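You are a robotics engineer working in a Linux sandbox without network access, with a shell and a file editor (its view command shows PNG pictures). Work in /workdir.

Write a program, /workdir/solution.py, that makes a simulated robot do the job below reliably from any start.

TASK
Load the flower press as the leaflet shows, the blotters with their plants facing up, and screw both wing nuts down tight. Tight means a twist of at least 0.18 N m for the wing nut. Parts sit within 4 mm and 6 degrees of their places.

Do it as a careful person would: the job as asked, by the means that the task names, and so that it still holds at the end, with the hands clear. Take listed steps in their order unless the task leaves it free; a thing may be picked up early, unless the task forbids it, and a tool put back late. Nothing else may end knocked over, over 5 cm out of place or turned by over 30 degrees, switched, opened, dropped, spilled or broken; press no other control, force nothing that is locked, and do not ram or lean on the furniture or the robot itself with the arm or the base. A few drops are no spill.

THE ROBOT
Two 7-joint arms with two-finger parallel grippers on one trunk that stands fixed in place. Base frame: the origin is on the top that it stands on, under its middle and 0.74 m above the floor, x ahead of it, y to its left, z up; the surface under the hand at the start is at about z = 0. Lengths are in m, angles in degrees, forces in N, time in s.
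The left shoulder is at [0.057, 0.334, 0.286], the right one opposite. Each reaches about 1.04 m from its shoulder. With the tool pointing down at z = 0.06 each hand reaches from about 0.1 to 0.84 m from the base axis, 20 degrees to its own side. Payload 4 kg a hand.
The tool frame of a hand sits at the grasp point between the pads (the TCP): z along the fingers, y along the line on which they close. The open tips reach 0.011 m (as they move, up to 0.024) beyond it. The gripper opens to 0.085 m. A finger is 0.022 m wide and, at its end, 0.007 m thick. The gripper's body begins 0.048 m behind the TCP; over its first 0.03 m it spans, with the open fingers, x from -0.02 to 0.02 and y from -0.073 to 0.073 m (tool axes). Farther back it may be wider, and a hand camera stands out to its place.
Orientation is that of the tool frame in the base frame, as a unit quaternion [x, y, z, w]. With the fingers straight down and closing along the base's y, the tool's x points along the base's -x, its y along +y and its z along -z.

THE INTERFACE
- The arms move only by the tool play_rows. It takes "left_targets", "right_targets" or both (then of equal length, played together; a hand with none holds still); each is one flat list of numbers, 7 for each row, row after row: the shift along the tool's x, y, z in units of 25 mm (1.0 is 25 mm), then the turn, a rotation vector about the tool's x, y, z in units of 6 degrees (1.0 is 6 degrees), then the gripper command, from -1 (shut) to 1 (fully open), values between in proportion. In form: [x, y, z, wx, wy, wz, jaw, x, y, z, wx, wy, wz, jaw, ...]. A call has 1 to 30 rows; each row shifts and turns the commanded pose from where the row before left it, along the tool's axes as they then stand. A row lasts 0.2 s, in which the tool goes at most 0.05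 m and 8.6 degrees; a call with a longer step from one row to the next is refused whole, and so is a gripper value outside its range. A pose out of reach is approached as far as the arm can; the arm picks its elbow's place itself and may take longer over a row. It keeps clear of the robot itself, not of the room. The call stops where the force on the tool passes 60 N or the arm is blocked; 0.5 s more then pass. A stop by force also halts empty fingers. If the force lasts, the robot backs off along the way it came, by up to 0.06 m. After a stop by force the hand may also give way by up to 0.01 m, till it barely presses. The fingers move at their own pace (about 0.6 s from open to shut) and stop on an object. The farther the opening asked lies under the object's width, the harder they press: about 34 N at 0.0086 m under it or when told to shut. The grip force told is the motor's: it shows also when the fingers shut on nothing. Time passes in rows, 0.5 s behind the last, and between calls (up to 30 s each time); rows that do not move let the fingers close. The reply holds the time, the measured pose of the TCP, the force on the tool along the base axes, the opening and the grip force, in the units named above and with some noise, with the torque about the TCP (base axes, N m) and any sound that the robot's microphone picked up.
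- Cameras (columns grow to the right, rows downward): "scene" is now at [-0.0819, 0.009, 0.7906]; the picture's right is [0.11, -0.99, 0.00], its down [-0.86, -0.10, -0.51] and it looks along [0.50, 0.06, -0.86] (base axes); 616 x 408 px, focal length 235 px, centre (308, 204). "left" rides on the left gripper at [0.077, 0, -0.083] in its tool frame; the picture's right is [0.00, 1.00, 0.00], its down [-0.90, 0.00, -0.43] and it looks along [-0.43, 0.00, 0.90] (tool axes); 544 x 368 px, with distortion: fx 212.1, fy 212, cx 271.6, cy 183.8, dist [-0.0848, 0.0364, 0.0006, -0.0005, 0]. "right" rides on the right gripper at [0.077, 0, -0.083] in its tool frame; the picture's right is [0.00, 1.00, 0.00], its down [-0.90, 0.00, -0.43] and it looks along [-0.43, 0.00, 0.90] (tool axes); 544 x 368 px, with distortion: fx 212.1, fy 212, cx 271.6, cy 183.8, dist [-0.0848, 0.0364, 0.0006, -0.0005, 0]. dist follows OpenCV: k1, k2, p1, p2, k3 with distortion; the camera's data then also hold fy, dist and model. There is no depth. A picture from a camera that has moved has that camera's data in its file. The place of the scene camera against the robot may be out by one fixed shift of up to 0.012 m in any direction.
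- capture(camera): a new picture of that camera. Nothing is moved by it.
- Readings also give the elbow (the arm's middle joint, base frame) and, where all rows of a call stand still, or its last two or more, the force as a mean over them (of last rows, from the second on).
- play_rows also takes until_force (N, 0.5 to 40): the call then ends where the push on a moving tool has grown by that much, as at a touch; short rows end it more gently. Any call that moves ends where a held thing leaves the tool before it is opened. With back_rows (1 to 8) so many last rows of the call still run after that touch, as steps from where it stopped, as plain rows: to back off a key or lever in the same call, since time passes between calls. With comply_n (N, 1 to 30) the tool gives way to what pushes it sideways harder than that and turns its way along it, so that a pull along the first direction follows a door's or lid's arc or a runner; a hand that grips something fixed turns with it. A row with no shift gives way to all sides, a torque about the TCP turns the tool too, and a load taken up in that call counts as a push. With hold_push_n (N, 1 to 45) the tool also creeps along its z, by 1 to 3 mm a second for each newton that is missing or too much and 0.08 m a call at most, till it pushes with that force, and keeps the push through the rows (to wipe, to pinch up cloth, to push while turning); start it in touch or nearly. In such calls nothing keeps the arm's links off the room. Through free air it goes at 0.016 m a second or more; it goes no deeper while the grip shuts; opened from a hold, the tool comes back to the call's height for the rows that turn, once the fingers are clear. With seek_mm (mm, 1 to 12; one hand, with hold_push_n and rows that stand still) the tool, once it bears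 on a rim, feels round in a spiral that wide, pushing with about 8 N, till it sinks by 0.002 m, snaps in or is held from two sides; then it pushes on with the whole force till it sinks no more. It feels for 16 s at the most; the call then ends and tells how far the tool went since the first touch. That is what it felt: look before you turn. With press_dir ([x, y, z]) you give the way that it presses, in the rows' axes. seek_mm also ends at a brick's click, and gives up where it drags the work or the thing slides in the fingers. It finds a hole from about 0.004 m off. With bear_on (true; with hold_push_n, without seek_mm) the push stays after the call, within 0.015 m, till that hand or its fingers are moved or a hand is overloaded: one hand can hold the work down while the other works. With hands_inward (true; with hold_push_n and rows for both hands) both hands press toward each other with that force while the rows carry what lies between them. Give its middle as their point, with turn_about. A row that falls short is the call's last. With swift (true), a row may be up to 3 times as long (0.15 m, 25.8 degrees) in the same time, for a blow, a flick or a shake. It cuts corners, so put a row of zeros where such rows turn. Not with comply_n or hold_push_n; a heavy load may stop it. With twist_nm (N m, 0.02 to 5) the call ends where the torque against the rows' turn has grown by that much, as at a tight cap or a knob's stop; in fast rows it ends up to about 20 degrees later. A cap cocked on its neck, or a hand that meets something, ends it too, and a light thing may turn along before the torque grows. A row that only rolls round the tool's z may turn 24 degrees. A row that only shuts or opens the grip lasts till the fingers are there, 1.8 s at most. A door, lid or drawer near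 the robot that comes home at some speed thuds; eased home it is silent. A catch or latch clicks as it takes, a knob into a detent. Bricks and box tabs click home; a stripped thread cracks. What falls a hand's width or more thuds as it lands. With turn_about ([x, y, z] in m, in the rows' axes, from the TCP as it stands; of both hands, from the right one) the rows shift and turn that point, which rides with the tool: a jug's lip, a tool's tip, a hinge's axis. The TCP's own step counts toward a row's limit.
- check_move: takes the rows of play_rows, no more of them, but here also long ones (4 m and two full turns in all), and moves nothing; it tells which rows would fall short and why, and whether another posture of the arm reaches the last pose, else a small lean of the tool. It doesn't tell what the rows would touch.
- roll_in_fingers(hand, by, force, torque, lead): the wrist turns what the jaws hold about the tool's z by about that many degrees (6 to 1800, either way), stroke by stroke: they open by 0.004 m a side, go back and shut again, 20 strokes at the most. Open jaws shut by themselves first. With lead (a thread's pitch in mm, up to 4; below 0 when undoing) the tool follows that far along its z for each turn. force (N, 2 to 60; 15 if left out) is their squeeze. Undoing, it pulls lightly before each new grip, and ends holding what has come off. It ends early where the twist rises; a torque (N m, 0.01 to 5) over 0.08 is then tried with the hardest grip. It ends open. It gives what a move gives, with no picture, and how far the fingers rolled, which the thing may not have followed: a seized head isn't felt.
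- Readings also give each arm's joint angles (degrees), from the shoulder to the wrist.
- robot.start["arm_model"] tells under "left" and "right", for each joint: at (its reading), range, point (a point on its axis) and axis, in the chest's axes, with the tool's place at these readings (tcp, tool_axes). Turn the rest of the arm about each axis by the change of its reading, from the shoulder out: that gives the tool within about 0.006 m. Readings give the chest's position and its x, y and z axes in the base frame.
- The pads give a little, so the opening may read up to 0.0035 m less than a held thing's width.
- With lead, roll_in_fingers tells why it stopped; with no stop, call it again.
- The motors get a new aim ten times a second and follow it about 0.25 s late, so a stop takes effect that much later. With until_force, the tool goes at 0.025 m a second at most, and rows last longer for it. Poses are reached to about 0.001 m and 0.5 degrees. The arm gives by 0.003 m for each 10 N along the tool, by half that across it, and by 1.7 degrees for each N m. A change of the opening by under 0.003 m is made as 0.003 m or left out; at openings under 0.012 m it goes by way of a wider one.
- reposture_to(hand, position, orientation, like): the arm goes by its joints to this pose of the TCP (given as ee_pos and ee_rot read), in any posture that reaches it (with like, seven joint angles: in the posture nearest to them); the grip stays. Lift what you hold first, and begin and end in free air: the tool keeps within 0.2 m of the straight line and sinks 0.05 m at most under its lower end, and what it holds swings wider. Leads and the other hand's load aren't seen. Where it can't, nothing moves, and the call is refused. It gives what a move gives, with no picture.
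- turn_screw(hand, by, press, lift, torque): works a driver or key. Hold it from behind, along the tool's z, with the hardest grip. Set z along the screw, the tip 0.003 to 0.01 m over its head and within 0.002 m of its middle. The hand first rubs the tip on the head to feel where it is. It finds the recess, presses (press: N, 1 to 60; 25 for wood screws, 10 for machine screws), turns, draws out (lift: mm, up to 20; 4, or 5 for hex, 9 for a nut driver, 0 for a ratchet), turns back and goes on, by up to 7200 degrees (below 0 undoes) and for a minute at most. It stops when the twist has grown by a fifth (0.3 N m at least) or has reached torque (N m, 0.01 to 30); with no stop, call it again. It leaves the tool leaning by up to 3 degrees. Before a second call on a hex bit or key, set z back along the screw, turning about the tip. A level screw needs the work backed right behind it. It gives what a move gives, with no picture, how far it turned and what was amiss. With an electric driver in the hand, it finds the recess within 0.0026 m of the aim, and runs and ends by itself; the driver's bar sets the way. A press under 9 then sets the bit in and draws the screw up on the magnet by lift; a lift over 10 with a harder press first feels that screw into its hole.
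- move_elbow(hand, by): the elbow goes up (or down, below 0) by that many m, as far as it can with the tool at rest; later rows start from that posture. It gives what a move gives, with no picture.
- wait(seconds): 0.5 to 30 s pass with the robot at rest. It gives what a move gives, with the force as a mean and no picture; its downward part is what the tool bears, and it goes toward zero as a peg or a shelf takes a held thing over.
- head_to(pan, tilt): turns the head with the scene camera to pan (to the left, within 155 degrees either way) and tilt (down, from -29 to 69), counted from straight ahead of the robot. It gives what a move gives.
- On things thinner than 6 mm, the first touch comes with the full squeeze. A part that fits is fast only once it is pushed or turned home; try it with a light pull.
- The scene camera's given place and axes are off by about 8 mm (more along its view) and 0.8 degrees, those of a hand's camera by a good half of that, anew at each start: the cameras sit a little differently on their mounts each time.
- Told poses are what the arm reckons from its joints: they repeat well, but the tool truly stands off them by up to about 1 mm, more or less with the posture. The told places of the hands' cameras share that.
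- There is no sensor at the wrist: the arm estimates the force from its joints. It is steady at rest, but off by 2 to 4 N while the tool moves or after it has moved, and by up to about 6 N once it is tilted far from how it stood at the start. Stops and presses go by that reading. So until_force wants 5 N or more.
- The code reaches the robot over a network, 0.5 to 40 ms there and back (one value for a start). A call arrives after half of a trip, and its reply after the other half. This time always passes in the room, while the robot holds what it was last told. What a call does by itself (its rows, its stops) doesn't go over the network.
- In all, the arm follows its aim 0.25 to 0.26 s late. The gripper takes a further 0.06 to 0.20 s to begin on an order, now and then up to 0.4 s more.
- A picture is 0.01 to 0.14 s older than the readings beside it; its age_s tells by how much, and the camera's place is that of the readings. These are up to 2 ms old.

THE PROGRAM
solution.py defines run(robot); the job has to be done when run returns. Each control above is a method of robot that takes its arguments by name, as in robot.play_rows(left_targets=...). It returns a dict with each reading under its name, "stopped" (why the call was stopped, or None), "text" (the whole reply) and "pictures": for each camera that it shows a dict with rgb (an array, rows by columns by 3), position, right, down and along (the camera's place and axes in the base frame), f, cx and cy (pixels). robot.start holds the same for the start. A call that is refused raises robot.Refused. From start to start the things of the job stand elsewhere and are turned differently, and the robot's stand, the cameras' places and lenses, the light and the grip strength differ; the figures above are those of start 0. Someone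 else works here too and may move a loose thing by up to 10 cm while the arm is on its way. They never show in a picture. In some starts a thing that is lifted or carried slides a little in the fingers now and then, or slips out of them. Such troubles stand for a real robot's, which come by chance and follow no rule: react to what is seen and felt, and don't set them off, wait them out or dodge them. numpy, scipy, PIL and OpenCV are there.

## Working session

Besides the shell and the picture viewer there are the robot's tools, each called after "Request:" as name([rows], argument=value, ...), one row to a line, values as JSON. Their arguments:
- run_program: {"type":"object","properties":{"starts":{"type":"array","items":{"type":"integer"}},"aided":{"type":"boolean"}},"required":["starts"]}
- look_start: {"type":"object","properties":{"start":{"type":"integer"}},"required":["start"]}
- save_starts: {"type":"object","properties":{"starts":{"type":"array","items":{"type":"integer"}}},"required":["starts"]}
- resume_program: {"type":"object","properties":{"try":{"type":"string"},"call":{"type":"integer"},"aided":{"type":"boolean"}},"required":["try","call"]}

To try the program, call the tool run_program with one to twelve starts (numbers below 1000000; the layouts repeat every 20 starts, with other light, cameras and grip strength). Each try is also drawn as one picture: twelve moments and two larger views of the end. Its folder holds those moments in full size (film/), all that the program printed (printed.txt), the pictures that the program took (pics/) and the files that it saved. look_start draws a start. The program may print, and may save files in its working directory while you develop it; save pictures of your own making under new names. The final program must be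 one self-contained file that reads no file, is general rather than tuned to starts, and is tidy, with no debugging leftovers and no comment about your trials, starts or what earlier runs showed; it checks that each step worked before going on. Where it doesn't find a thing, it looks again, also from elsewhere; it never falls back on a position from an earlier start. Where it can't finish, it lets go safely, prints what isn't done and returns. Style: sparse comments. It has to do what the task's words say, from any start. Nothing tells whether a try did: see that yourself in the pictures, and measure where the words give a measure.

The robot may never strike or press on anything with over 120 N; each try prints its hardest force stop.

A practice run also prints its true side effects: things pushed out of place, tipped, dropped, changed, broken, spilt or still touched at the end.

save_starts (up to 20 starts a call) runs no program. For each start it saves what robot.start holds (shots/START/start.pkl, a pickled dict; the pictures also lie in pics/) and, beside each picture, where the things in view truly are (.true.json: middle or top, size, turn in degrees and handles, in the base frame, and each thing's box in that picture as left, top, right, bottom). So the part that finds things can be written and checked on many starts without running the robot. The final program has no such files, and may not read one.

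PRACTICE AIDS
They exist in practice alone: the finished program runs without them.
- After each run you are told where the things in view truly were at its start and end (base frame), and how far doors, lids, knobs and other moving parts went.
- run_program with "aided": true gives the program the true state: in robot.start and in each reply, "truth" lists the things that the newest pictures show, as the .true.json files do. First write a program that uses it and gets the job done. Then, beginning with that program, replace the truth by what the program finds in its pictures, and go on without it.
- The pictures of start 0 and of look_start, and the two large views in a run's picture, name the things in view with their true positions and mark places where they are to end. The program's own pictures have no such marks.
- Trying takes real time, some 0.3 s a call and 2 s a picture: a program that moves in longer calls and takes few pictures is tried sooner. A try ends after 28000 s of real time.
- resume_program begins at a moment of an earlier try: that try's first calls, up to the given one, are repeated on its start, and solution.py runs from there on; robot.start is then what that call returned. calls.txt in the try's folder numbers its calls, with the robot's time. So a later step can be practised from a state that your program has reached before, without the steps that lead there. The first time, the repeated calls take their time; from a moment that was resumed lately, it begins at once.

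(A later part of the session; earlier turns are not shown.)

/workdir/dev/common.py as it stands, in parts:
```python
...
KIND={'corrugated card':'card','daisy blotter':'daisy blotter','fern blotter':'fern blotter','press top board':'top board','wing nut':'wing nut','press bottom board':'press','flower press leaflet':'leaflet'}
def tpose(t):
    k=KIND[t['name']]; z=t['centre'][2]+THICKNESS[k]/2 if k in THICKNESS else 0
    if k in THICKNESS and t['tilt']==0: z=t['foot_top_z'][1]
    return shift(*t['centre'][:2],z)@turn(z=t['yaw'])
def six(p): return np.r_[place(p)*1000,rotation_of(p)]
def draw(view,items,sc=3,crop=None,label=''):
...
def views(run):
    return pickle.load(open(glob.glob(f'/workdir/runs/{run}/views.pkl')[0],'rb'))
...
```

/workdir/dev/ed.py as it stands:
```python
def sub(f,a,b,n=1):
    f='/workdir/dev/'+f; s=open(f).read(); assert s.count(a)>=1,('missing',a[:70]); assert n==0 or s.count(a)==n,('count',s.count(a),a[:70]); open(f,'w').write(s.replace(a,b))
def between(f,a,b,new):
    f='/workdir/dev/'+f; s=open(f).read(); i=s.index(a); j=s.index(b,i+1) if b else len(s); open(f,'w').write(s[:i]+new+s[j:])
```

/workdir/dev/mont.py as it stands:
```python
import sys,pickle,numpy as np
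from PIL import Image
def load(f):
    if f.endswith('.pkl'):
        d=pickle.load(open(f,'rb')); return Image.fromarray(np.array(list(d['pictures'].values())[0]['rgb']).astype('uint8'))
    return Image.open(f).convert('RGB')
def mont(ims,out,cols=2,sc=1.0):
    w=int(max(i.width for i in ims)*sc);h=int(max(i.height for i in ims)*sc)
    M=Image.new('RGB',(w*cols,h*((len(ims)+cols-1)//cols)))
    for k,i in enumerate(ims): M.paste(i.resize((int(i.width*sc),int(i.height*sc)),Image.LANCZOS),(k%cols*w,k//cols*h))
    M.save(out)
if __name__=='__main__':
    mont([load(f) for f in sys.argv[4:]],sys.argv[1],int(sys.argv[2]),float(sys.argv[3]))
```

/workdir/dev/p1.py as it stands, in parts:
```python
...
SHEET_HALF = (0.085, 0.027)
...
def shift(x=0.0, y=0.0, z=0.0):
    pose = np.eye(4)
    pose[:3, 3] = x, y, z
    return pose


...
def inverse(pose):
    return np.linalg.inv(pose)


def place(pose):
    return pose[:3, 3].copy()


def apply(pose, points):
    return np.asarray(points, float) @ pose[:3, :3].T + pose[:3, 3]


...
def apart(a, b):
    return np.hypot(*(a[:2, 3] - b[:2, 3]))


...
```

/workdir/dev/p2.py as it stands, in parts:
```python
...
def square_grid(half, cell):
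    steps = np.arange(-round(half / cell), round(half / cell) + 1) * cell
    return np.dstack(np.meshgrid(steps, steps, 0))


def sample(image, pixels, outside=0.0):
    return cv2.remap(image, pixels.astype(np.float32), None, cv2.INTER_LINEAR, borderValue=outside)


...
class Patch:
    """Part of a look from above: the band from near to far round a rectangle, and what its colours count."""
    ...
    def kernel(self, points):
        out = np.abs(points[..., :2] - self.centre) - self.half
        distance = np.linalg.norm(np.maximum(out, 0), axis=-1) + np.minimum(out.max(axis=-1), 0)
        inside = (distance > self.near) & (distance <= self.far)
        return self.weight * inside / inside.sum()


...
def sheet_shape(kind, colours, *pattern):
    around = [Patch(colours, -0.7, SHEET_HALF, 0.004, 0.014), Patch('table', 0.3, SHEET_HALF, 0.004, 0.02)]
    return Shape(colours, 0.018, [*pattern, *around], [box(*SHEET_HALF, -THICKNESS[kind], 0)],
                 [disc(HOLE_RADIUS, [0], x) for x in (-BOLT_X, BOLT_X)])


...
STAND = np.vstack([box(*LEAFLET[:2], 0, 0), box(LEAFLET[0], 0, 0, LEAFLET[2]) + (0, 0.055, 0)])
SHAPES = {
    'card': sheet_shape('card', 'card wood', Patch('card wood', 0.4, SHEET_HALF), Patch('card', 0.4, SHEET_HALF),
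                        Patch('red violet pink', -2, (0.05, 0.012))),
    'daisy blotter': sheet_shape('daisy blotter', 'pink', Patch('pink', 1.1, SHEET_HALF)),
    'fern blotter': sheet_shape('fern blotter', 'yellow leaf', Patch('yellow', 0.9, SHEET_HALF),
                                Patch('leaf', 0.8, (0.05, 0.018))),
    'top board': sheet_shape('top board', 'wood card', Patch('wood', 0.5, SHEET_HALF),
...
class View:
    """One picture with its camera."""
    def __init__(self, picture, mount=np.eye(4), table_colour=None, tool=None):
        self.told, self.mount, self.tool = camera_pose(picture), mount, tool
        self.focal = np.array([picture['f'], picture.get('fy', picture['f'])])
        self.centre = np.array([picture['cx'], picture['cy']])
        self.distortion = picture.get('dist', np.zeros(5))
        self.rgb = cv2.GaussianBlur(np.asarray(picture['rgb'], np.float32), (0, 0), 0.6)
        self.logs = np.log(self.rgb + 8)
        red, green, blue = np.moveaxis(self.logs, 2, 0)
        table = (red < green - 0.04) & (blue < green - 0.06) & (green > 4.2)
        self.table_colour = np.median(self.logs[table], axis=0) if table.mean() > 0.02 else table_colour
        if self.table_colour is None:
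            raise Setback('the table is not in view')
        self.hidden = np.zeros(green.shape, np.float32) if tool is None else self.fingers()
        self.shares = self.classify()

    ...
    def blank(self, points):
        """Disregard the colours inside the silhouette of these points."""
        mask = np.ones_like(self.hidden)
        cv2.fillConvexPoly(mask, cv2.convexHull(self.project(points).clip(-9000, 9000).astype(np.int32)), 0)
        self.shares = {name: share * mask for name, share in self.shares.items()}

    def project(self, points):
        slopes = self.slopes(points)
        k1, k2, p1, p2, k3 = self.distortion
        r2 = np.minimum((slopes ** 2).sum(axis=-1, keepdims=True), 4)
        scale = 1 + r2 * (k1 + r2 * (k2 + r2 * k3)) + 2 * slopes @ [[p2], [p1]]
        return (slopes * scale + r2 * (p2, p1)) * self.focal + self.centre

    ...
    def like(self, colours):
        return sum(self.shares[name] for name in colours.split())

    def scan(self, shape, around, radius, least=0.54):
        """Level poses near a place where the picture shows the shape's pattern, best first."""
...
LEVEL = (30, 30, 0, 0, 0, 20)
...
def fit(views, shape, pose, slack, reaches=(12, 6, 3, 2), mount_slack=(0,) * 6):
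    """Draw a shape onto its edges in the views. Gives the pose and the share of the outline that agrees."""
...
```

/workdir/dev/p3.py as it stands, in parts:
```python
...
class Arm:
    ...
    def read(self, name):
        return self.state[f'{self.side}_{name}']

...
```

```bash
cd /workdir/dev; cat t_scan.py; head -c 600 ../shots/100/pics/000_scene.true.json; cat > t_light.py <<'E'
from common import *
ims=[]
for s in list(range(100,120)):
    S=pickle.load(open(f'/workdir/shots/{s}/start.pkl','rb'))
    row=[]
    for c in('scene','left','right'):
        try: v=View(S['pictures'][c]); row.append(np.exp(v.table_colour).round()-8)
        except Setback: row.append(None)
    print(s,*row)
    ims.append(Image.fromarray(np.array(S['pictures']['scene']['rgb']).astype('uint8')))
mont(ims,'/tmp/m.png',5,.5)
E
python3 t_light.py
```

```text
from common import *
import time
items=[]
for s in STARTS:
    T,out=data(s)
    T={(t['name'],tuple(t['centre'])):t for t in T+[t for o in out[3:] for t in o[2]['truth']]}.values()
    items+=[(f'{s}/{i}',out[i][2]['picture'],T) for i in (0,1)]
for d in sorted(glob.glob('/workdir/shots/*'),key=lambda d:int(d.split('/')[-1])):
    T=[t for c in('scene','left','right') for t in json.load(open(f'{d}/pics/000_{c}.true.json'))['things']]
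    items.append((d.split('/')[-1],pickle.load(open(d+'/start.pkl','rb'))['pictures']['scene'],T))
for name,p,T in items:
    t0=time.time(); v=View(p); line=name+':'
    press=v.scan(SHAPES['press'],shift(.35,.15),.75)[0][1]; press,q=fit([v],SHAPES['press'],press,LEVEL,(4,2)); line+=' pq %.2f'%q
    L=v.scan(SHAPES['leaflet'],press,.4); l,q=fit([v],SHAPES['leaflet'],L[0][1],LEVEL,(12,8,4))
    line+=' L %s %s'%([round(float(a),2) for a,_ in L[:2]],[six(inverse(tpose(t))@l)[[0,1,5]].round(0) for t in T if t['name']=='flower press leaflet'][0])
    v.blank(apply(l,STAND)); v.blank(apply(press,box(*FRAME_HALF,0,.017)))
    for k,sh in SHAPES.items():
        if k in('press','leaflet'): continue
        tp=[tpose(t) for t in T if KIND.get(t['name'])==k]
        line+=' |'+k[:3]
        for sc,pose in v.scan(sh,press,.55,.42)[:4]:
            e=min([apart(pose,q) for q in tp]+[1]); line+=' %.2f'%sc+('' if e<.04 else '!')
    print(line,'%.1f'%(time.time()-t0))
{"time_s": 0.0, "things": [{"name": "corrugated card", "centre": [0.56, 0.428, 0.016], "size": [0.17, 0.054, 0.004], "yaw": -137.0, "tilt": 0, "foot_top_z": [0.014, 0.018], "box": [237, 142, 264, 173]}, {"name": "daisy blotter", "centre": [0.255, 0.029, 0.016], "size": [0.17, 0.054, 0.003], "yaw": -154.0, "tilt": 0, "foot_top_z": [0.014, 0.017], "box": [317, 220, 346, 270]}, {"name": "corrugated card", "centre": [0.294, -0.052, 0.016], "size": [0.17, 0.054, 0.004], "yaw": -154.0, "tilt": 0, "foot_top_z": [0.014, 0.018], "box": [342, 215, 373, 264]}, {"name": "fern blotter", "centre": [0.622, 0100 [130. 152. 118.] [126. 144. 108.] [141. 164. 124.]
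101 [182. 209. 173.] [150. 168. 133.] [170. 195. 159.]
102 [132. 153. 118.] [139. 155. 120.] [131. 154. 123.]
103 [151. 178. 140.] [177. 196. 149.] [135. 151. 117.]
104 [112. 135. 103.] [111. 132. 103.] [138. 163. 130.]
105 [148. 166. 127.] [158. 180. 137.] [167. 193. 150.]
106 [127. 146. 120.] [143. 162. 129.] [157. 177. 142.]
107 [144. 158. 122.] [187. 210. 162.] [156. 172. 131.]
108 [142. 156. 112.] [130. 147. 108.] [135. 151. 108.]
109 None [163. 181. 139.] [187. 207. 160.]
110 [135. 157. 126.] [151. 171. 135.] [151. 170. 130.]
111 [140. 165. 129.] [132. 153. 121.] [144. 157. 120.]
112 [130. 144. 103.] [134. 154. 112.] [142. 163. 120.]
113 [126. 144. 107.] [134. 150. 113.] [127. 143. 106.]
114 [128. 149. 117.] [134. 154. 119.] [128. 144. 115.]
115 [116. 130.  98.] [139. 158. 124.] [147. 170. 135.]
116 [139. 152. 116.] [152. 178. 141.] [156. 175. 140.]
117 [145. 153. 113.] [149. 163. 127.] [173. 194. 153.]
118 [139. 157. 119.] [130. 140. 102.] [148. 161. 120.]
119 [118. 142. 112.] [155. 182. 141.] [161. 183. 142.]
```

View /tmp/m.png

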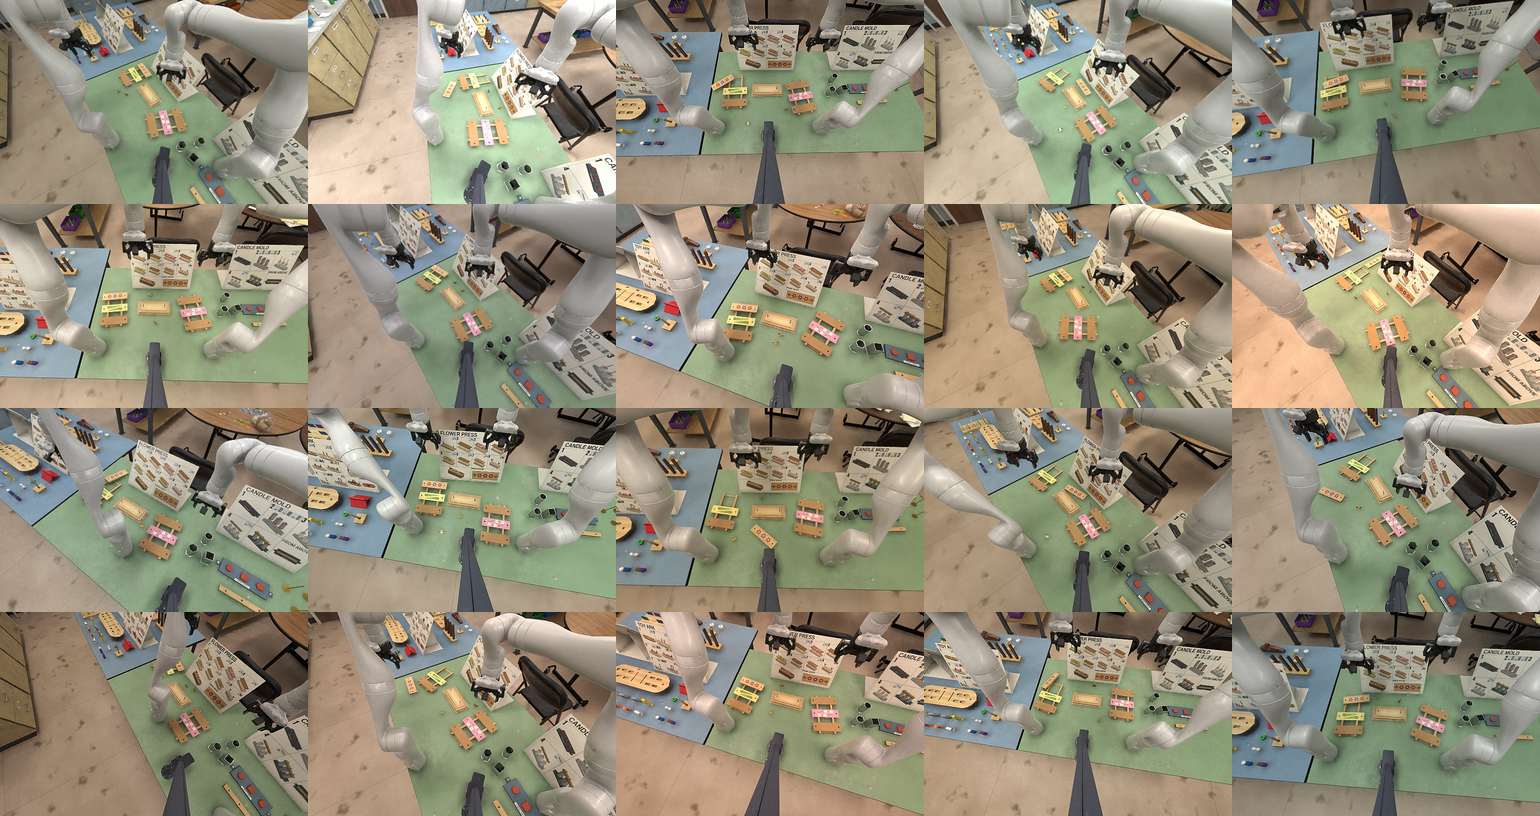

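Request:
save_starts(starts=[120,121,122,123,124,125,126,127,128,129,130,131,132,133,134,135,136,137,138,139])

```text
shots/120: start.pkl, pics/000_scene.true.json, pics/000_right.true.json, pics/000_left.true.json
shots/121: start.pkl, pics/000_scene.true.json, pics/000_right.true.json, pics/000_left.true.json
shots/122: start.pkl, pics/000_scene.true.json, pics/000_right.true.json, pics/000_left.true.json
shots/123: start.pkl, pics/000_scene.true.json, pics/000_right.true.json, pics/000_left.true.json
shots/124: start.pkl, pics/000_scene.true.json, pics/000_right.true.json, pics/000_left.true.json
shots/125: start.pkl, pics/000_scene.true.json, pics/000_right.true.json, pics/000_left.true.json
shots/126: start.pkl, pics/000_scene.true.json, pics/000_right.true.json, pics/000_left.true.json
shots/127: start.pkl, pics/000_scene.true.json, pics/000_right.true.json, pics/000_left.true.json
shots/128: start.pkl, pics/000_scene.true.json, pics/000_right.true.json, pics/000_left.true.json
shots/129: start.pkl, pics/000_scene.true.json, pics/000_right.true.json, pics/000_left.true.json
shots/130: start.pkl, pics/000_scene.true.json, pics/000_right.true.json, pics/000_left.true.json
shots/131: start.pkl, pics/000_scene.true.json, pics/000_right.true.json, pics/000_left.true.json
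shots/132: start.pkl, pics/000_scene.true.json, pics/000_right.true.json, pics/000_left.true.json
shots/133: start.pkl, pics/000_scene.true.json, pics/000_right.true.json, pics/000_left.true.json
shots/134: start.pkl, pics/000_scene.true.json, pics/000_right.true.json, pics/000_left.true.json
shots/135: start.pkl, pics/000_scene.true.json, pics/000_right.true.json, pics/000_left.true.json
shots/136: start.pkl, pics/000_scene.true.json, pics/000_right.true.json, pics/000_left.true.json
shots/137: start.pkl, pics/000_scene.true.json, pics/000_right.true.json, pics/000_left.true.json
shots/138: start.pkl, pics/000_scene.true.json, pics/000_right.true.json, pics/000_left.true.json
shots/139: start.pkl, pics/000_scene.true.json, pics/000_right.true.json, pics/000_left.true.json
```

Request:
save_starts(starts=[140,141,142,143,144,145,146,147,148,149,150,151,152,153,154,155,156,157,158,159])

```text
shots/140: start.pkl, pics/000_scene.true.json, pics/000_right.true.json, pics/000_left.true.json
shots/141: start.pkl, pics/000_scene.true.json, pics/000_right.true.json, pics/000_left.true.json
shots/142: start.pkl, pics/000_scene.true.json, pics/000_right.true.json, pics/000_left.true.json
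shots/143: start.pkl, pics/000_scene.true.json, pics/000_right.true.json, pics/000_left.true.json
shots/144: start.pkl, pics/000_scene.true.json, pics/000_right.true.json, pics/000_left.true.json
shots/145: start.pkl, pics/000_scene.true.json, pics/000_right.true.json, pics/000_left.true.json
shots/146: start.pkl, pics/000_scene.true.json, pics/000_right.true.json, pics/000_left.true.json
shots/147: start.pkl, pics/000_scene.true.json, pics/000_right.true.json, pics/000_left.true.json
shots/148: start.pkl, pics/000_scene.true.json, pics/000_right.true.json, pics/000_left.true.json
shots/149: start.pkl, pics/000_scene.true.json, pics/000_right.true.json, pics/000_left.true.json
shots/150: start.pkl, pics/000_scene.true.json, pics/000_right.true.json, pics/000_left.true.json
shots/151: start.pkl, pics/000_scene.true.json, pics/000_right.true.json, pics/000_left.true.json
shots/152: start.pkl, pics/000_scene.true.json, pics/000_right.true.json, pics/000_left.true.json
shots/153: start.pkl, pics/000_scene.true.json, pics/000_right.true.json, pics/000_left.true.json
shots/154: start.pkl, pics/000_scene.true.json, pics/000_right.true.json, pics/000_left.true.json
shots/155: start.pkl, pics/000_scene.true.json, pics/000_right.true.json, pics/000_left.true.json
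shots/156: start.pkl, pics/000_scene.true.json, pics/000_right.true.json, pics/000_left.true.json
shots/157: start.pkl, pics/000_scene.true.json, pics/000_right.true.json, pics/000_left.true.json
shots/158: start.pkl, pics/000_scene.true.json, pics/000_right.true.json, pics/000_left.true.json
shots/159: start.pkl, pics/000_scene.true.json, pics/000_right.true.json, pics/000_left.true.json
```

Request:
save_starts(starts=[160,161,162,163,164,165,166,167,168,169,170,171,172,173,174,175,176,177,178,179])

```text
shots/160: start.pkl, pics/000_scene.true.json, pics/000_right.true.json, pics/000_left.true.json
shots/161: start.pkl, pics/000_scene.true.json, pics/000_right.true.json, pics/000_left.true.json
shots/162: start.pkl, pics/000_scene.true.json, pics/000_right.true.json, pics/000_left.true.json
shots/163: start.pkl, pics/000_scene.true.json, pics/000_right.true.json, pics/000_left.true.json
shots/164: start.pkl, pics/000_scene.true.json, pics/000_right.true.json, pics/000_left.true.json
shots/165: start.pkl, pics/000_scene.true.json, pics/000_right.true.json, pics/000_left.true.json
shots/166: start.pkl, pics/000_scene.true.json, pics/000_right.true.json, pics/000_left.true.json
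shots/167: start.pkl, pics/000_scene.true.json, pics/000_right.true.json, pics/000_left.true.json
shots/168: start.pkl, pics/000_scene.true.json, pics/000_right.true.json, pics/000_left.true.json
shots/169: start.pkl, pics/000_scene.true.json, pics/000_right.true.json, pics/000_left.true.json
shots/170: start.pkl, pics/000_scene.true.json, pics/000_right.true.json, pics/000_left.true.json
shots/171: start.pkl, pics/000_scene.true.json, pics/000_right.true.json, pics/000_left.true.json
shots/172: start.pkl, pics/000_scene.true.json, pics/000_right.true.json, pics/000_left.true.json
shots/173: start.pkl, pics/000_scene.true.json, pics/000_right.true.json, pics/000_left.true.json
shots/174: start.pkl, pics/000_scene.true.json, pics/000_right.true.json, pics/000_left.true.json
shots/175: start.pkl, pics/000_scene.true.json, pics/000_right.true.json, pics/000_left.true.json
shots/176: start.pkl, pics/000_scene.true.json, pics/000_right.true.json, pics/000_left.true.json
shots/177: start.pkl, pics/000_scene.true.json, pics/000_right.true.json, pics/000_left.true.json
shots/178: start.pkl, pics/000_scene.true.json, pics/000_right.true.json, pics/000_left.true.json
shots/179: start.pkl, pics/000_scene.true.json, pics/000_right.true.json, pics/000_left.true.json
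```

Request:
save_starts(starts=[180,181,182,183,184,185,186,187,188,189,190,191,192,193,194,195,196,197,198,199])

```text
shots/180: start.pkl, pics/000_scene.true.json, pics/000_right.true.json, pics/000_left.true.json
shots/181: start.pkl, pics/000_scene.true.json, pics/000_right.true.json, pics/000_left.true.json
shots/182: start.pkl, pics/000_scene.true.json, pics/000_right.true.json, pics/000_left.true.json
shots/183: start.pkl, pics/000_scene.true.json, pics/000_right.true.json, pics/000_left.true.json
shots/184: start.pkl, pics/000_scene.true.json, pics/000_right.true.json, pics/000_left.true.json
shots/185: start.pkl, pics/000_scene.true.json, pics/000_right.true.json, pics/000_left.true.json
shots/186: start.pkl, pics/000_scene.true.json, pics/000_right.true.json, pics/000_left.true.json
shots/187: start.pkl, pics/000_scene.true.json, pics/000_right.true.json, pics/000_left.true.json
shots/188: start.pkl, pics/000_scene.true.json, pics/000_right.true.json, pics/000_left.true.json
shots/189: start.pkl, pics/000_scene.true.json, pics/000_right.true.json, pics/000_left.true.json
shots/190: start.pkl, pics/000_scene.true.json, pics/000_right.true.json, pics/000_left.true.json
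shots/191: start.pkl, pics/000_scene.true.json, pics/000_right.true.json, pics/000_left.true.json
shots/192: start.pkl, pics/000_scene.true.json, pics/000_right.true.json, pics/000_left.true.json
shots/193: start.pkl, pics/000_scene.true.json, pics/000_right.true.json, pics/000_left.true.json
shots/194: start.pkl, pics/000_scene.true.json, pics/000_right.true.json, pics/000_left.true.json
shots/195: start.pkl, pics/000_scene.true.json, pics/000_right.true.json, pics/000_left.true.json
shots/196: start.pkl, pics/000_scene.true.json, pics/000_right.true.json, pics/000_left.true.json
shots/197: start.pkl, pics/000_scene.true.json, pics/000_right.true.json, pics/000_left.true.json
shots/198: start.pkl, pics/000_scene.true.json, pics/000_right.true.json, pics/000_left.true.json
shots/199: start.pkl, pics/000_scene.true.json, pics/000_right.true.json, pics/000_left.true.json
```

```bash
cd /workdir/dev; cat > t_light.py <<'E'
from common import *
R=[]
for d in sorted(glob.glob('/workdir/shots/*'),key=lambda d:int(d.split('/')[-1])):
    S=pickle.load(open(d+'/start.pkl','rb'))
    for i,c in enumerate(('scene','left','right')):
        L=np.log(cv2.GaussianBlur(np.asarray(S['pictures'][c]['rgb'],np.float32),(0,0),.6)+8); r,g,b=np.moveaxis(L,2,0)
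        m=(g-(r+b)/2>.1)&(r<g+.05)&(b<g)&(g>4.2); old=(r<g-.04)&(b<g-.06)&(g>4.2)
        t=np.median(L[m],axis=0); o=np.median(L[old],axis=0)
        R.append([int(d.split('/')[-1]),i,m.mean(),old.mean(),t[1]-t[0],t[1]-t[2],t[1]-(t[0]+t[2])/2,np.exp(t[1])-8,o[1]-o[0]-t[1]+t[0]])
R=np.array(R); print(len(R)); print('start cam share old g-r g-b green G d')
for p in(0,1,5,50,95,99,100): print(p,np.percentile(R,p,axis=0))
for k in (4,6,-7,7,-4): print(k); print(R[np.argsort(R[:,abs(k)]*np.sign(k))[:4]])
E
python3 t_light.py
```

```text
360
start cam share old g-r g-b green G d
0 [  0.     0.     0.15   0.     0.01   0.14   0.14 113.83  -0.01]
1 [  1.     0.     0.17   0.15   0.05   0.17   0.15 128.45  -0.  ]
5 [  5.95   0.     0.18   0.17   0.07   0.18   0.16 138.51  -0.  ]
50 [139.5    1.     0.31   0.29   0.13   0.24   0.18 164.93   0.  ]
95 [193.05   2.     0.43   0.41   0.17   0.3    0.2  198.38   0.  ]
99 [198.     2.     0.48   0.46   0.19   0.31   0.21 210.3    0.01]
100 [199.     2.     0.49   0.48   0.2    0.32   0.23 230.66   0.03]
4
[[109.     0.     0.2    0.     0.01   0.31   0.16 178.7    0.03]
 [131.     2.     0.36   0.17   0.04   0.3    0.17 168.85   0.01]
 [134.     1.     0.35   0.2    0.04   0.31   0.18 208.27   0.01]
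 [117.     0.     0.23   0.12   0.04   0.28   0.16 154.64   0.01]]
6
[[127.     1.     0.25   0.23   0.07   0.21   0.14 175.81   0.  ]
 [183.     1.     0.36   0.25   0.05   0.24   0.14 175.23   0.  ]
 [182.     2.     0.33   0.33   0.12   0.18   0.15 175.24   0.  ]
 [122.     1.     0.29   0.26   0.08   0.23   0.15 177.58   0.  ]]
-7
[[170.     1.     0.34   0.3    0.09   0.26   0.18 230.66   0.  ]
 [142.     1.     0.31   0.24   0.08   0.29   0.18 220.34   0.  ]
 [188.     2.     0.49   0.46   0.12   0.25   0.19 215.14   0.  ]
 [107.     1.     0.28   0.24   0.11   0.25   0.18 211.12   0.  ]]
7
[[  1.     1.     0.35   0.32   0.07   0.27   0.17 113.83   0.  ]
 [166.     0.     0.26   0.25   0.1    0.29   0.2  114.75   0.  ]
 [ 16.     0.     0.21   0.2    0.11   0.26   0.19 120.06   0.  ]
 [145.     2.     0.4    0.4    0.17   0.18   0.17 127.19   0.  ]]
-4
[[125.     2.     0.36   0.41   0.2    0.2    0.2  170.86  -0.  ]
 [  9.     0.     0.23   0.26   0.2    0.26   0.23 139.46  -0.01]
 [140.     1.     0.38   0.38   0.19   0.18   0.19 165.72   0.  ]
 [144.     2.     0.35   0.36   0.19   0.16   0.18 198.19  -0.  ]]
```

```bash
cd /workdir/dev; python3 - <<'E'
from ed import *
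sub('p2.py',"table = (red < green - 0.04) & (blue < green - 0.06) & (green > 4.2)","table = (2 * green - red - blue > 0.2) & (np.abs(red - blue - 0.13) < 0.24) & (green > 4.2)")
E
cat > t_scan.py <<'E'
from common import *
from multiprocessing import Pool
cv2.setNumThreads(1)
exec(open('/tmp/patch.py').read())
def one(d):
    T=[t for c in('scene','left','right') for t in json.load(open(f'{d}/pics/000_{c}.true.json'))['things']]
    seen=json.load(open(f'{d}/pics/000_scene.true.json'))['things']
    v=View(pickle.load(open(d+'/start.pkl','rb'))['pictures']['scene']); line=''
    P=v.scan(SHAPES['press'],shift(.3),.8,.65)
    tp=[tpose(t) for t in T if t['name']=='press bottom board'][0]
    if not P or apart(P[0],tp)>.04: return d.split('/')[-1]+' PRESS %d'%len(P)
    press=P[0]; L=v.scan(SHAPES['leaflet'],press,.4,.8)
    tl=[tpose(t) for t in T if t['name']=='flower press leaflet'][0]
    if not L: line+=' NOLEAF'; l=tl
    else:
        l,q=fit([v],SHAPES['leaflet'],L[0],LEVEL,(12,8,4)); e=six(inverse(tl)@l)[[0,1,5]]
        if (abs(e)>(40,30,4)).any(): line+=' LEAF%s'%e
    v.blank(apply(l,STAND))
    for k,sh in SHAPES.items():
        if k in('press','leaflet'): continue
        tp=[tpose(t) for t in T if KIND.get(t['name'])==k]; n=sum(KIND.get(t['name'])==k for t in seen)
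        r=''.join('+' if min([apart(pose,q) for q in tp]+[1])<.04 else ('P' if apart(pose,press)<.05 else '!') for pose in v.scan(sh,press,.55))
        if r!='+'*n and r!='+'*(n+1): line+=f' |{k[:4]} {r}/{n}'
    return line and d.split('/')[-1]+line
with Pool(2) as p: print('; '.join(filter(None,p.map(one,sorted(glob.glob('/workdir/shots/*'),key=lambda d:int(d.split('/')[-1]))))))
E
: > /tmp/patch.py; time python3 t_scan.py
```

```text
multiprocessing.pool.RemoteTraceback: 
"""
Traceback (most recent call last):
  File "/workdir/dev/t_scan.py", line 10, in one
    tp=[tpose(t) for t in T if t['name']=='press bottom board'][0]
       ~~~~~~~~~~~~~~~~~~~~~~~~~~~~~~~~~~~~~~~~~~~~~~~~~~~~~~~~^^^
IndexError: list index out of range
"""

The above exception was the direct cause of the following exception:

Traceback (most recent call last):
  File "/workdir/dev/t_scan.py", line 25, in <module>
    with Pool(2) as p: print('; '.join(filter(None,p.map(one,sorted(glob.glob('/workdir/shots/*'),key=lambda d:int(d.split('/')[-1]))))))
                                                   ~~~~~^^^^^^^^^^^^^^^^^^^^^^^^^^^^^^^^^^^^^^^^^^^^^^^^^^^^^^^^^^^^^^^^^^^^^^^^^^^^^^
IndexError: list index out of range

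real	3m2.659s
user	5m36.858s
sys	0m4.289s
```

```bash
cd /workdir/dev; python3 - <<'E'
import json,glob
for l in range(20):
    row=[]
    for s in (l,100+l,120+l,140+l,160+l,180+l):
        T=[t for c in('scene','left','right') for t in json.load(open(f'/workdir/shots/{s}/pics/000_{c}.true.json'))['things']]
        P=[t for t in T if t['name']=='press bottom board'];D=[t for t in T if t['name']=='daisy blotter']
        row.append(('%.2f,%.2f,%d'%(*P[0]['centre'][:2],P[0]['yaw']) if P else '-'))
    print(l,*row)
E
python3 - <<'E'
import sys; sys.path.insert(0,'/workdir/dev')
from ed import *
sub('/workdir/dev/t_scan.py',"    P=v.scan(SHAPES['press']","    if not any(t['name']=='press bottom board' for t in T) or not any(t['name']=='flower press leaflet' for t in T): return d.split('/')[-1]+' hidden'\n    P=v.scan(SHAPES['press']")
E
time python3 t_scan.py
```

```text
0 0.45,0.20,-135 0.45,0.20,-135 0.45,0.20,-135 0.45,0.20,-135 0.45,0.20,-135 0.45,0.20,-135
1 0.45,0.20,-135 0.45,0.20,-135 0.45,0.20,-135 0.45,0.20,-135 0.45,0.20,-135 0.45,0.20,-135
2 0.33,0.01,-90 0.33,0.01,-90 0.33,0.01,-90 0.33,0.01,-90 0.33,0.01,-90 0.33,0.01,-90
3 0.42,0.16,-135 0.42,0.16,-135 0.42,0.16,-135 0.42,0.16,-135 0.42,0.16,-135 0.42,0.16,-135
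4 0.33,0.01,-90 0.33,0.01,-90 0.33,0.01,-90 0.33,0.01,-90 0.33,0.01,-90 0.33,0.01,-90
5 0.33,0.01,-90 0.33,0.01,-90 0.33,0.01,-90 0.33,0.01,-90 0.33,0.01,-90 0.33,0.01,-90
6 0.42,0.16,-135 0.42,0.16,-135 0.42,0.16,-135 0.42,0.16,-135 0.42,0.16,-135 0.42,0.16,-135
7 0.33,0.11,-90 0.33,0.11,-90 0.33,0.11,-90 0.33,0.11,-90 0.33,0.11,-90 0.33,0.11,-90
8 0.45,0.20,-135 0.45,0.20,-135 0.45,0.20,-135 0.45,0.20,-135 0.45,0.20,-135 0.45,0.20,-135
9 0.42,0.16,-135 0.42,0.16,-135 0.42,0.16,-135 0.42,0.16,-135 0.42,0.16,-135 0.42,0.16,-135
10 - 0.28,0.46,-90 0.28,0.46,-90 0.28,0.46,-90 0.28,0.46,-90 -
11 0.28,0.06,-90 0.28,0.06,-90 0.28,0.06,-90 0.28,0.06,-90 0.28,0.06,-90 0.28,0.06,-90
12 0.33,0.01,-90 0.33,0.01,-90 0.33,0.01,-90 0.33,0.01,-90 0.33,0.01,-90 0.33,0.01,-90
13 0.42,0.16,-135 0.42,0.16,-135 0.42,0.16,-135 0.42,0.16,-135 0.42,0.16,-135 0.42,0.16,-135
14 0.52,0.27,-135 0.52,0.27,-135 0.52,0.27,-135 0.52,0.27,-135 0.52,0.27,-135 0.52,0.27,-135
15 0.28,0.41,-90 0.28,0.41,-90 0.28,0.41,-90 0.28,0.41,-90 - 0.28,0.41,-90
16 0.52,0.27,-135 0.52,0.27,-135 0.52,0.27,-135 0.52,0.27,-135 0.52,0.27,-135 0.52,0.27,-135
17 0.33,0.01,-90 0.33,0.01,-90 0.33,0.01,-90 0.33,0.01,-90 0.33,0.01,-90 0.33,0.01,-90
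18 0.33,0.01,-90 0.33,0.01,-90 0.33,0.01,-90 0.33,0.01,-90 0.33,0.01,-90 0.33,0.01,-90
19 0.33,0.01,-90 0.33,0.01,-90 0.33,0.01,-90 0.33,0.01,-90 0.33,0.01,-90 0.33,0.01,-90Traceback (most recent call last):
  File "<stdin>", line 3, in <module>
  File "/workdir/dev/ed.py", line 2, in sub
    f='/workdir/dev/'+f; s=open(f).read(); assert s.count(a)>=1,('missing',a[:70]); assert n==0 or s.count(a)==n,('count',s.count(a),a[:70]); open(f,'w').write(s.replace(a,b))
                           ~~~~^^^
FileNotFoundError: [Errno 2] No such file or directory: '/workdir/dev//workdir/dev/t_scan.py'
multiprocessing.pool.RemoteTraceback: 
"""
Traceback (most recent call last):
  File "/workdir/dev/t_scan.py", line 10, in one
    tp=[tpose(t) for t in T if t['name']=='press bottom board'][0]
       ~~~~~~~~~~~~~~~~~~~~~~~~~~~~~~~~~~~~~~~~~~~~~~~~~~~~~~~~^^^
IndexError: list index out of range
"""

The above exception was the direct cause of the following exception:

Traceback (most recent call last):
  File "/workdir/dev/t_scan.py", line 25, in <module>
    with Pool(2) as p: print('; '.join(filter(None,p.map(one,sorted(glob.glob('/workdir/shots/*'),key=lambda d:int(d.split('/')[-1]))))))
                                                   ~~~~~^^^^^^^^^^^^^^^^^^^^^^^^^^^^^^^^^^^^^^^^^^^^^^^^^^^^^^^^^^^^^^^^^^^^^^^^^^^^^^
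IndexError: list index out of range

real	3m11.346s
user	5m50.914s
sys	0m4.679s
```

```bash
cd /workdir/dev; python3 - <<'E'
from ed import *
sub('t_scan.py',"    P=v.scan(SHAPES['press']","    if not any(t['name']=='press bottom board' for t in T) or not any(t['name']=='flower press leaflet' for t in T): return d.split('/')[-1]+' hidden'\n    P=v.scan(SHAPES['press']")
sub('p2.py',"""    'fern blotter': sheet_shape('fern blotter', 'yellow leaf', Patch('yellow', 0.9, SHEET_HALF),
                                Patch('leaf', 0.8, (0.05, 0.018))),""","""    'fern blotter': sheet_shape('fern blotter', 'yellow leaf', Patch('yellow', 0.65, SHEET_HALF),
                                Patch('yellow wood cream', 0.25, SHEET_HALF), Patch('leaf', 1.0, (0.05, 0.018)),
                                Patch('red violet', -2, (0.05, 0.012))),""")
E
time python3 t_scan.py
```

```text
0 |wing +/2; 7 |wing +!/1; 10 hidden; 13 |wing !+/1; 14 |card ++/3; 15 |card ++/3 |fern /1; 17 |wing +!/1; 100 |wing /2; 101 |dais /1 |wing +/2; 102 |wing !!/0; 104 |wing +!/1; 106 |wing /2; 109 |card ++/3 |top  /1; 110 hidden; 114 LEAF[  47.31 -301.82 -152.52] |card +/3 |dais /1 |wing +/2; 115 |card ++/3 |fern /1 |top  /1; 118 |wing +!/1; 123 |wing +!/1; 130 |card ++/3 |fern /1 |top  /1 |wing +/2; 131 |wing +/2; 133 |card ++/3 |wing !+/1; 134 PRESS 1; 135 |card ++/3 |fern /1 |top  /1; 144 |wing !+/1; 150 hidden; 151 |wing +!/1; 155 |card ++/3 |fern /1 |top  /1; 162 |wing +/2; 164 |wing !+/1; 165 |wing !+/1; 168 |wing +/2; 169 |top  !/1; 170 hidden; 171 |wing +/2; 174 |top  /1; 175 hidden; 176 |card ++/3; 177 |wing !+/1; 178 |wing +/2; 181 |wing +/2; 182 |wing !/0; 183 |wing +/2; 184 |wing /1; 187 |wing !+/1; 188 PRESS 1; 190 hidden; 191 |wing !/1; 193 |wing !+/1; 195 |card ++/3 |fern /1 |top  /1
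real	5m24.535s
user	10m13.450s
sys	0m7.051s
```

```bash
cd /workdir/dev; cat > t_sc2.py <<'E'
from common import *
ims=[]
for s in sys.argv[1:]:
    d=f'/workdir/shots/{s}'
    T=[t for c in('scene','left','right') for t in json.load(open(f'{d}/pics/000_{c}.true.json'))['things']]
    v=View(pickle.load(open(d+'/start.pkl','rb'))['pictures']['scene'])
    tp=[tpose(t) for t in T if t['name']=='press bottom board'][0]
    P=v.scan(SHAPES['press'],shift(.3),.8,.5)
    def score(sh,p):
        g=square_grid(.25,.003); px=v.project(apply(shift(z=sh.height-p[2,3])@p,g)); return [round(float((sample(v.like(q.colours),px)*q.kernel(g)).sum()),2) for q in sh.pattern]
    print(s,[(six(p)[:2].round(),round(sum(score(SHAPES['press'],p)),2)) for p in P],'true',six(tp)[:2])
    for k in ('press','daisy blotter','top board','leaflet'):
        t=[tpose(t) for t in T if KIND.get(t['name'])==k]
        if t:
            f=v.scan(SHAPES[k],t[0],.03,0)[:1]; print('   ',k,[score(SHAPES[k],p) for p in f])
    c=v.project(place(tp)); ims.append(draw(v,[(p,SHAPES['press'].parts) for p in P[:1]],2,None,s).crop((2*c[0]-220,2*c[1]-180,2*c[0]+220,2*c[1]+180)))
mont(ims,'/tmp/m.png',3,1)
E
python3 t_sc2.py 101 109 114 134 188 169
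```

```text
101 [(array([437., 187.]), 0.73)] true [453. 198.]
    press [[0.53, -0.03, -0.02, 0.26]]
    daisy blotter [[0.27, -0.0, 0.21]]
    top board [[0.2, 0.3, 0.04, 0.0, -0.0, -0.01, -0.0, -0.04, 0.26]]
    leaflet [[0.11, 0.43, 0.57, -0.04]]
109 [(array([406., 162.]), 0.7)] true [417. 163.]
    press [[0.58, -0.07, -0.04, 0.23]]
    daisy blotter [[0.48, -0.0, 0.18]]
    top board [[0.16, 0.38, 0.0, 0.0, -0.1, -0.07, -0.1, -0.11, 0.16]]
    leaflet [[0.18, 0.37, 0.49, -0.05]]
114 [(array([511., 274.]), 0.98)] true [523. 269.]
    press [[0.71, -0.02, -0.0, 0.28]]
    daisy blotter [[0.85, -0.0, 0.22]]
    top board [[0.34, 0.36, 0.14, 0.14, -0.0, -0.0, -0.0, -0.02, 0.25]]
    leaflet [[0.25, 0.17, 0.37, -0.07]]
134 [(array([499., 236.]), 0.93)] true [523. 269.]
    press [[0.65, -0.04, -0.07, 0.27]]
    daisy blotter [[0.78, -0.0, 0.22]]
    top board [[0.28, 0.13, 0.08, 0.02, -0.0, -0.36, -0.08, -0.09, 0.22]]
    leaflet [[0.22, 0.23, 0.48, -0.03]]
188 [(array([412., 174.]), 0.92)] true [453. 198.]
    press [[0.62, -0.1, -0.12, 0.25]]
    daisy blotter [[0.76, -0.0, 0.23]]
    top board [[0.24, 0.22, 0.03, 0.02, -0.01, -0.33, -0.1, -0.22, 0.15]]
    leaflet [[0.21, 0.21, 0.47, -0.1]]
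169 [(array([406., 162.]), 0.96)] true [417. 163.]
    press [[0.7, -0.0, -0.02, 0.29]]
    daisy blotter [[0.86, -0.0, 0.21]]
    top board [[0.23, 0.36, 0.05, 0.12, -0.49, -0.0, -0.0, -0.04, 0.17]]
    leaflet [[0.18, 0.3, 0.41, -0.04]]
```

View /tmp/m.png

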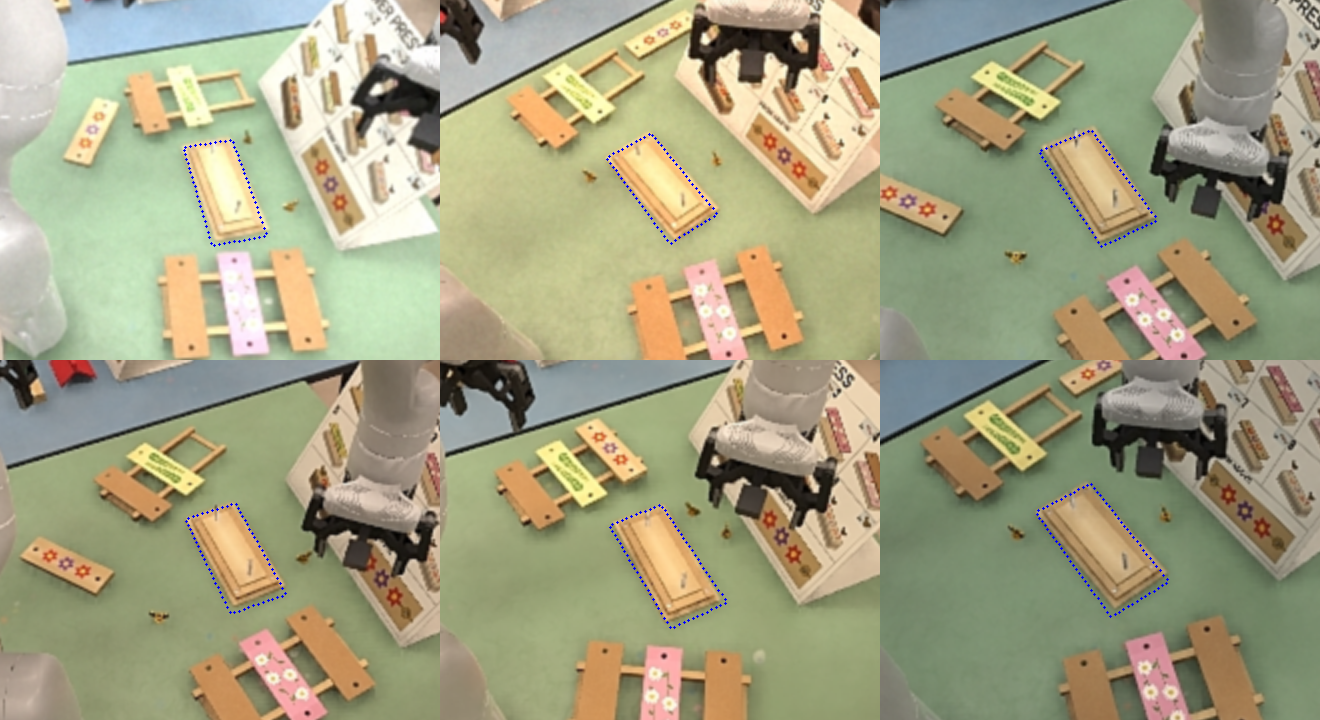

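```bash
cd /workdir/dev; cat > t_sc3.py <<'E'
from common import *
for s,k in ((101,'daisy blotter'),(109,'daisy blotter'),(101,'press'),(109,'press'),(109,'card'),(101,'card'),(101,'fern blotter')):
    d=f'/workdir/shots/{s}'
    T=[t for c in('scene','left','right') for t in json.load(open(f'{d}/pics/000_{c}.true.json'))['things']]
    v=View(pickle.load(open(d+'/start.pkl','rb'))['pictures']['scene'])
    for t in [tpose(t) for t in T if KIND.get(t['name'])==k][:3 if k=='card' else 1]:
        p=v.scan(SHAPES[k],t,.03,0)[0]
        px=v.project(apply(shift(z=.017)@p,square_grid(.08,.002)*(1,.25,0)))
        print(s,k,{n:round(float(sample(x,px).mean()),2) for n,x in v.shares.items() if sample(x,px).mean()>.03},np.exp(v.table_colour).round()-8,np.median(sample(v.rgb,px),axis=(0,1)).round(), np.median(sample(v.logs,px),axis=(0,1))-v.table_colour)
# hue of each class against exposure, from all stored hand views
E
python3 t_sc3.py
```

```text
101 daisy blotter {'wood': 0.07, 'pink': 0.28, 'yellow': 0.07, 'cream': 0.17, 'grey': 0.4} [183. 210. 173.] [254. 236. 249.] [0.32 0.11 0.35]
109 daisy blotter {'pink': 0.49, 'grey': 0.46} [177. 179. 129.] [251. 200. 194.] [0.34 0.11 0.39]
101 press {'wood': 0.36, 'yellow': 0.35, 'cream': 0.22} [183. 210. 173.] [254. 253. 207.] [0.32 0.18 0.17]
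109 press {'table': 0.1, 'wood': 0.44, 'yellow': 0.29, 'cream': 0.15} [177. 179. 129.] [254. 234. 164.] [0.35 0.26 0.23]
109 card {'card': 0.55, 'wood': 0.28, 'yellow': 0.16} [177. 179. 129.] [253. 183. 113.] [ 0.35  0.02 -0.12]
109 card {'card': 0.84, 'wood': 0.09, 'yellow': 0.05} [177. 179. 129.] [243. 166. 101.] [ 0.31 -0.07 -0.23]
109 card {'card': 0.84, 'wood': 0.08, 'yellow': 0.06} [177. 179. 129.] [246. 169. 102.] [ 0.32 -0.06 -0.21]
101 card {'card': 0.72, 'wood': 0.19, 'yellow': 0.08} [183. 210. 173.] [250. 199. 140.] [ 0.3  -0.05 -0.2 ]
101 card {'card': 0.76, 'wood': 0.13, 'yellow': 0.09} [183. 210. 173.] [254. 202. 143.] [ 0.32 -0.04 -0.18]
101 card {'card': 0.77, 'wood': 0.13, 'yellow': 0.09} [183. 210. 173.] [254. 202. 142.] [ 0.32 -0.04 -0.19]
101 fern blotter {'card': 0.03, 'wood': 0.34, 'yellow': 0.42, 'leaf': 0.04, 'cream': 0.13} [183. 210. 173.] [249. 252. 197.] [0.3  0.18 0.13]
```

```bash
cd /workdir/dev; cat > t_exp.py <<'E'
from common import *
D=pickle.load(open('/tmp/top.pkl','rb'))
def tg(rgb):
    L=np.log(np.asarray(rgb,np.float32)+8); r,g,b=np.moveaxis(L,2,0); m=(2*g-r-b>.2)&(abs(r-b-.13)<.24)&(g>4.2); return int(np.exp(np.median(g[m]))-8) if m.mean()>.02 else 0
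for s in (4,14,15,17,19):
    V=views(f'024_start{s}'); S=pickle.load(open(f'/workdir/shots/{s}/start.pkl','rb'))
    for c in('left','right'):
        G=[tg(d['picture']['rgb']) for d in V if d['picture']['f']==S['pictures'][c]['f'] and d['picture']['cx']==S['pictures'][c]['cx'] and d['tool'] is not None]
        print(s,c,tg(S['pictures'][c]['rgb']),G[:30])
E
python3 t_exp.py
```

```text
4 left 191 [176, 199, 188, 183, 201, 184, 201, 195, 190, 206, 199, 205, 195, 188, 187, 192, 206, 197, 191, 204, 183, 183, 192, 159, 170, 176, 188, 184, 170, 184]
4 right 188 [176, 199, 188, 183, 201, 184, 201, 195, 190, 206, 199, 205, 195, 188, 187, 192, 206, 197, 191, 204, 183, 183, 192, 159, 170, 176, 188, 184, 170, 184]
14 left 142 [149, 149, 143, 154, 127, 139, 138, 154, 152, 157, 145, 138, 140, 163, 142, 151, 145, 143, 145, 154, 145, 148, 159, 143, 157, 145, 142, 159, 152, 159]
14 right 151 [149, 149, 143, 154, 127, 139, 138, 154, 152, 157, 145, 138, 140, 163, 142, 151, 145, 143, 145, 154, 145, 148, 159, 143, 157, 145, 142, 159, 152, 159]
15 left 157 [157, 155, 163, 165, 152, 148, 159, 165, 152, 163, 152, 137, 152, 162, 155, 157, 160, 148, 152, 149, 145, 159, 165, 149, 170, 155, 149, 152, 165, 168]
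15 right 162 [157, 155, 163, 165, 152, 148, 159, 165, 152, 163, 152, 137, 152, 162, 155, 157, 160, 148, 152, 149, 145, 159, 165, 149, 170, 155, 149, 152, 165, 168]
17 left 160 [177, 172, 155, 173, 143, 145, 145, 149, 135, 136, 140, 148, 127, 151, 138, 155, 149, 148, 147, 143, 148, 142, 151, 149, 140, 141, 154, 145, 145, 152]
17 right 149 [177, 172, 155, 173, 143, 145, 145, 149, 135, 136, 140, 148, 127, 151, 138, 155, 149, 148, 147, 143, 148, 142, 151, 149, 140, 141, 154, 145, 145, 152]
19 left 177 [170, 157, 165, 159, 149, 136, 149, 145, 143, 145, 139, 135, 162, 142, 163, 169, 179, 159, 159, 137, 141, 145, 134, 148, 147, 145, 149, 145, 142, 131]
19 right 154 [170, 157, 165, 159, 149, 136, 149, 145, 143, 145, 139, 135, 162, 142, 163, 169, 179, 159, 159, 137, 141, 145, 134, 148, 147, 145, 149, 145, 142, 131]
```

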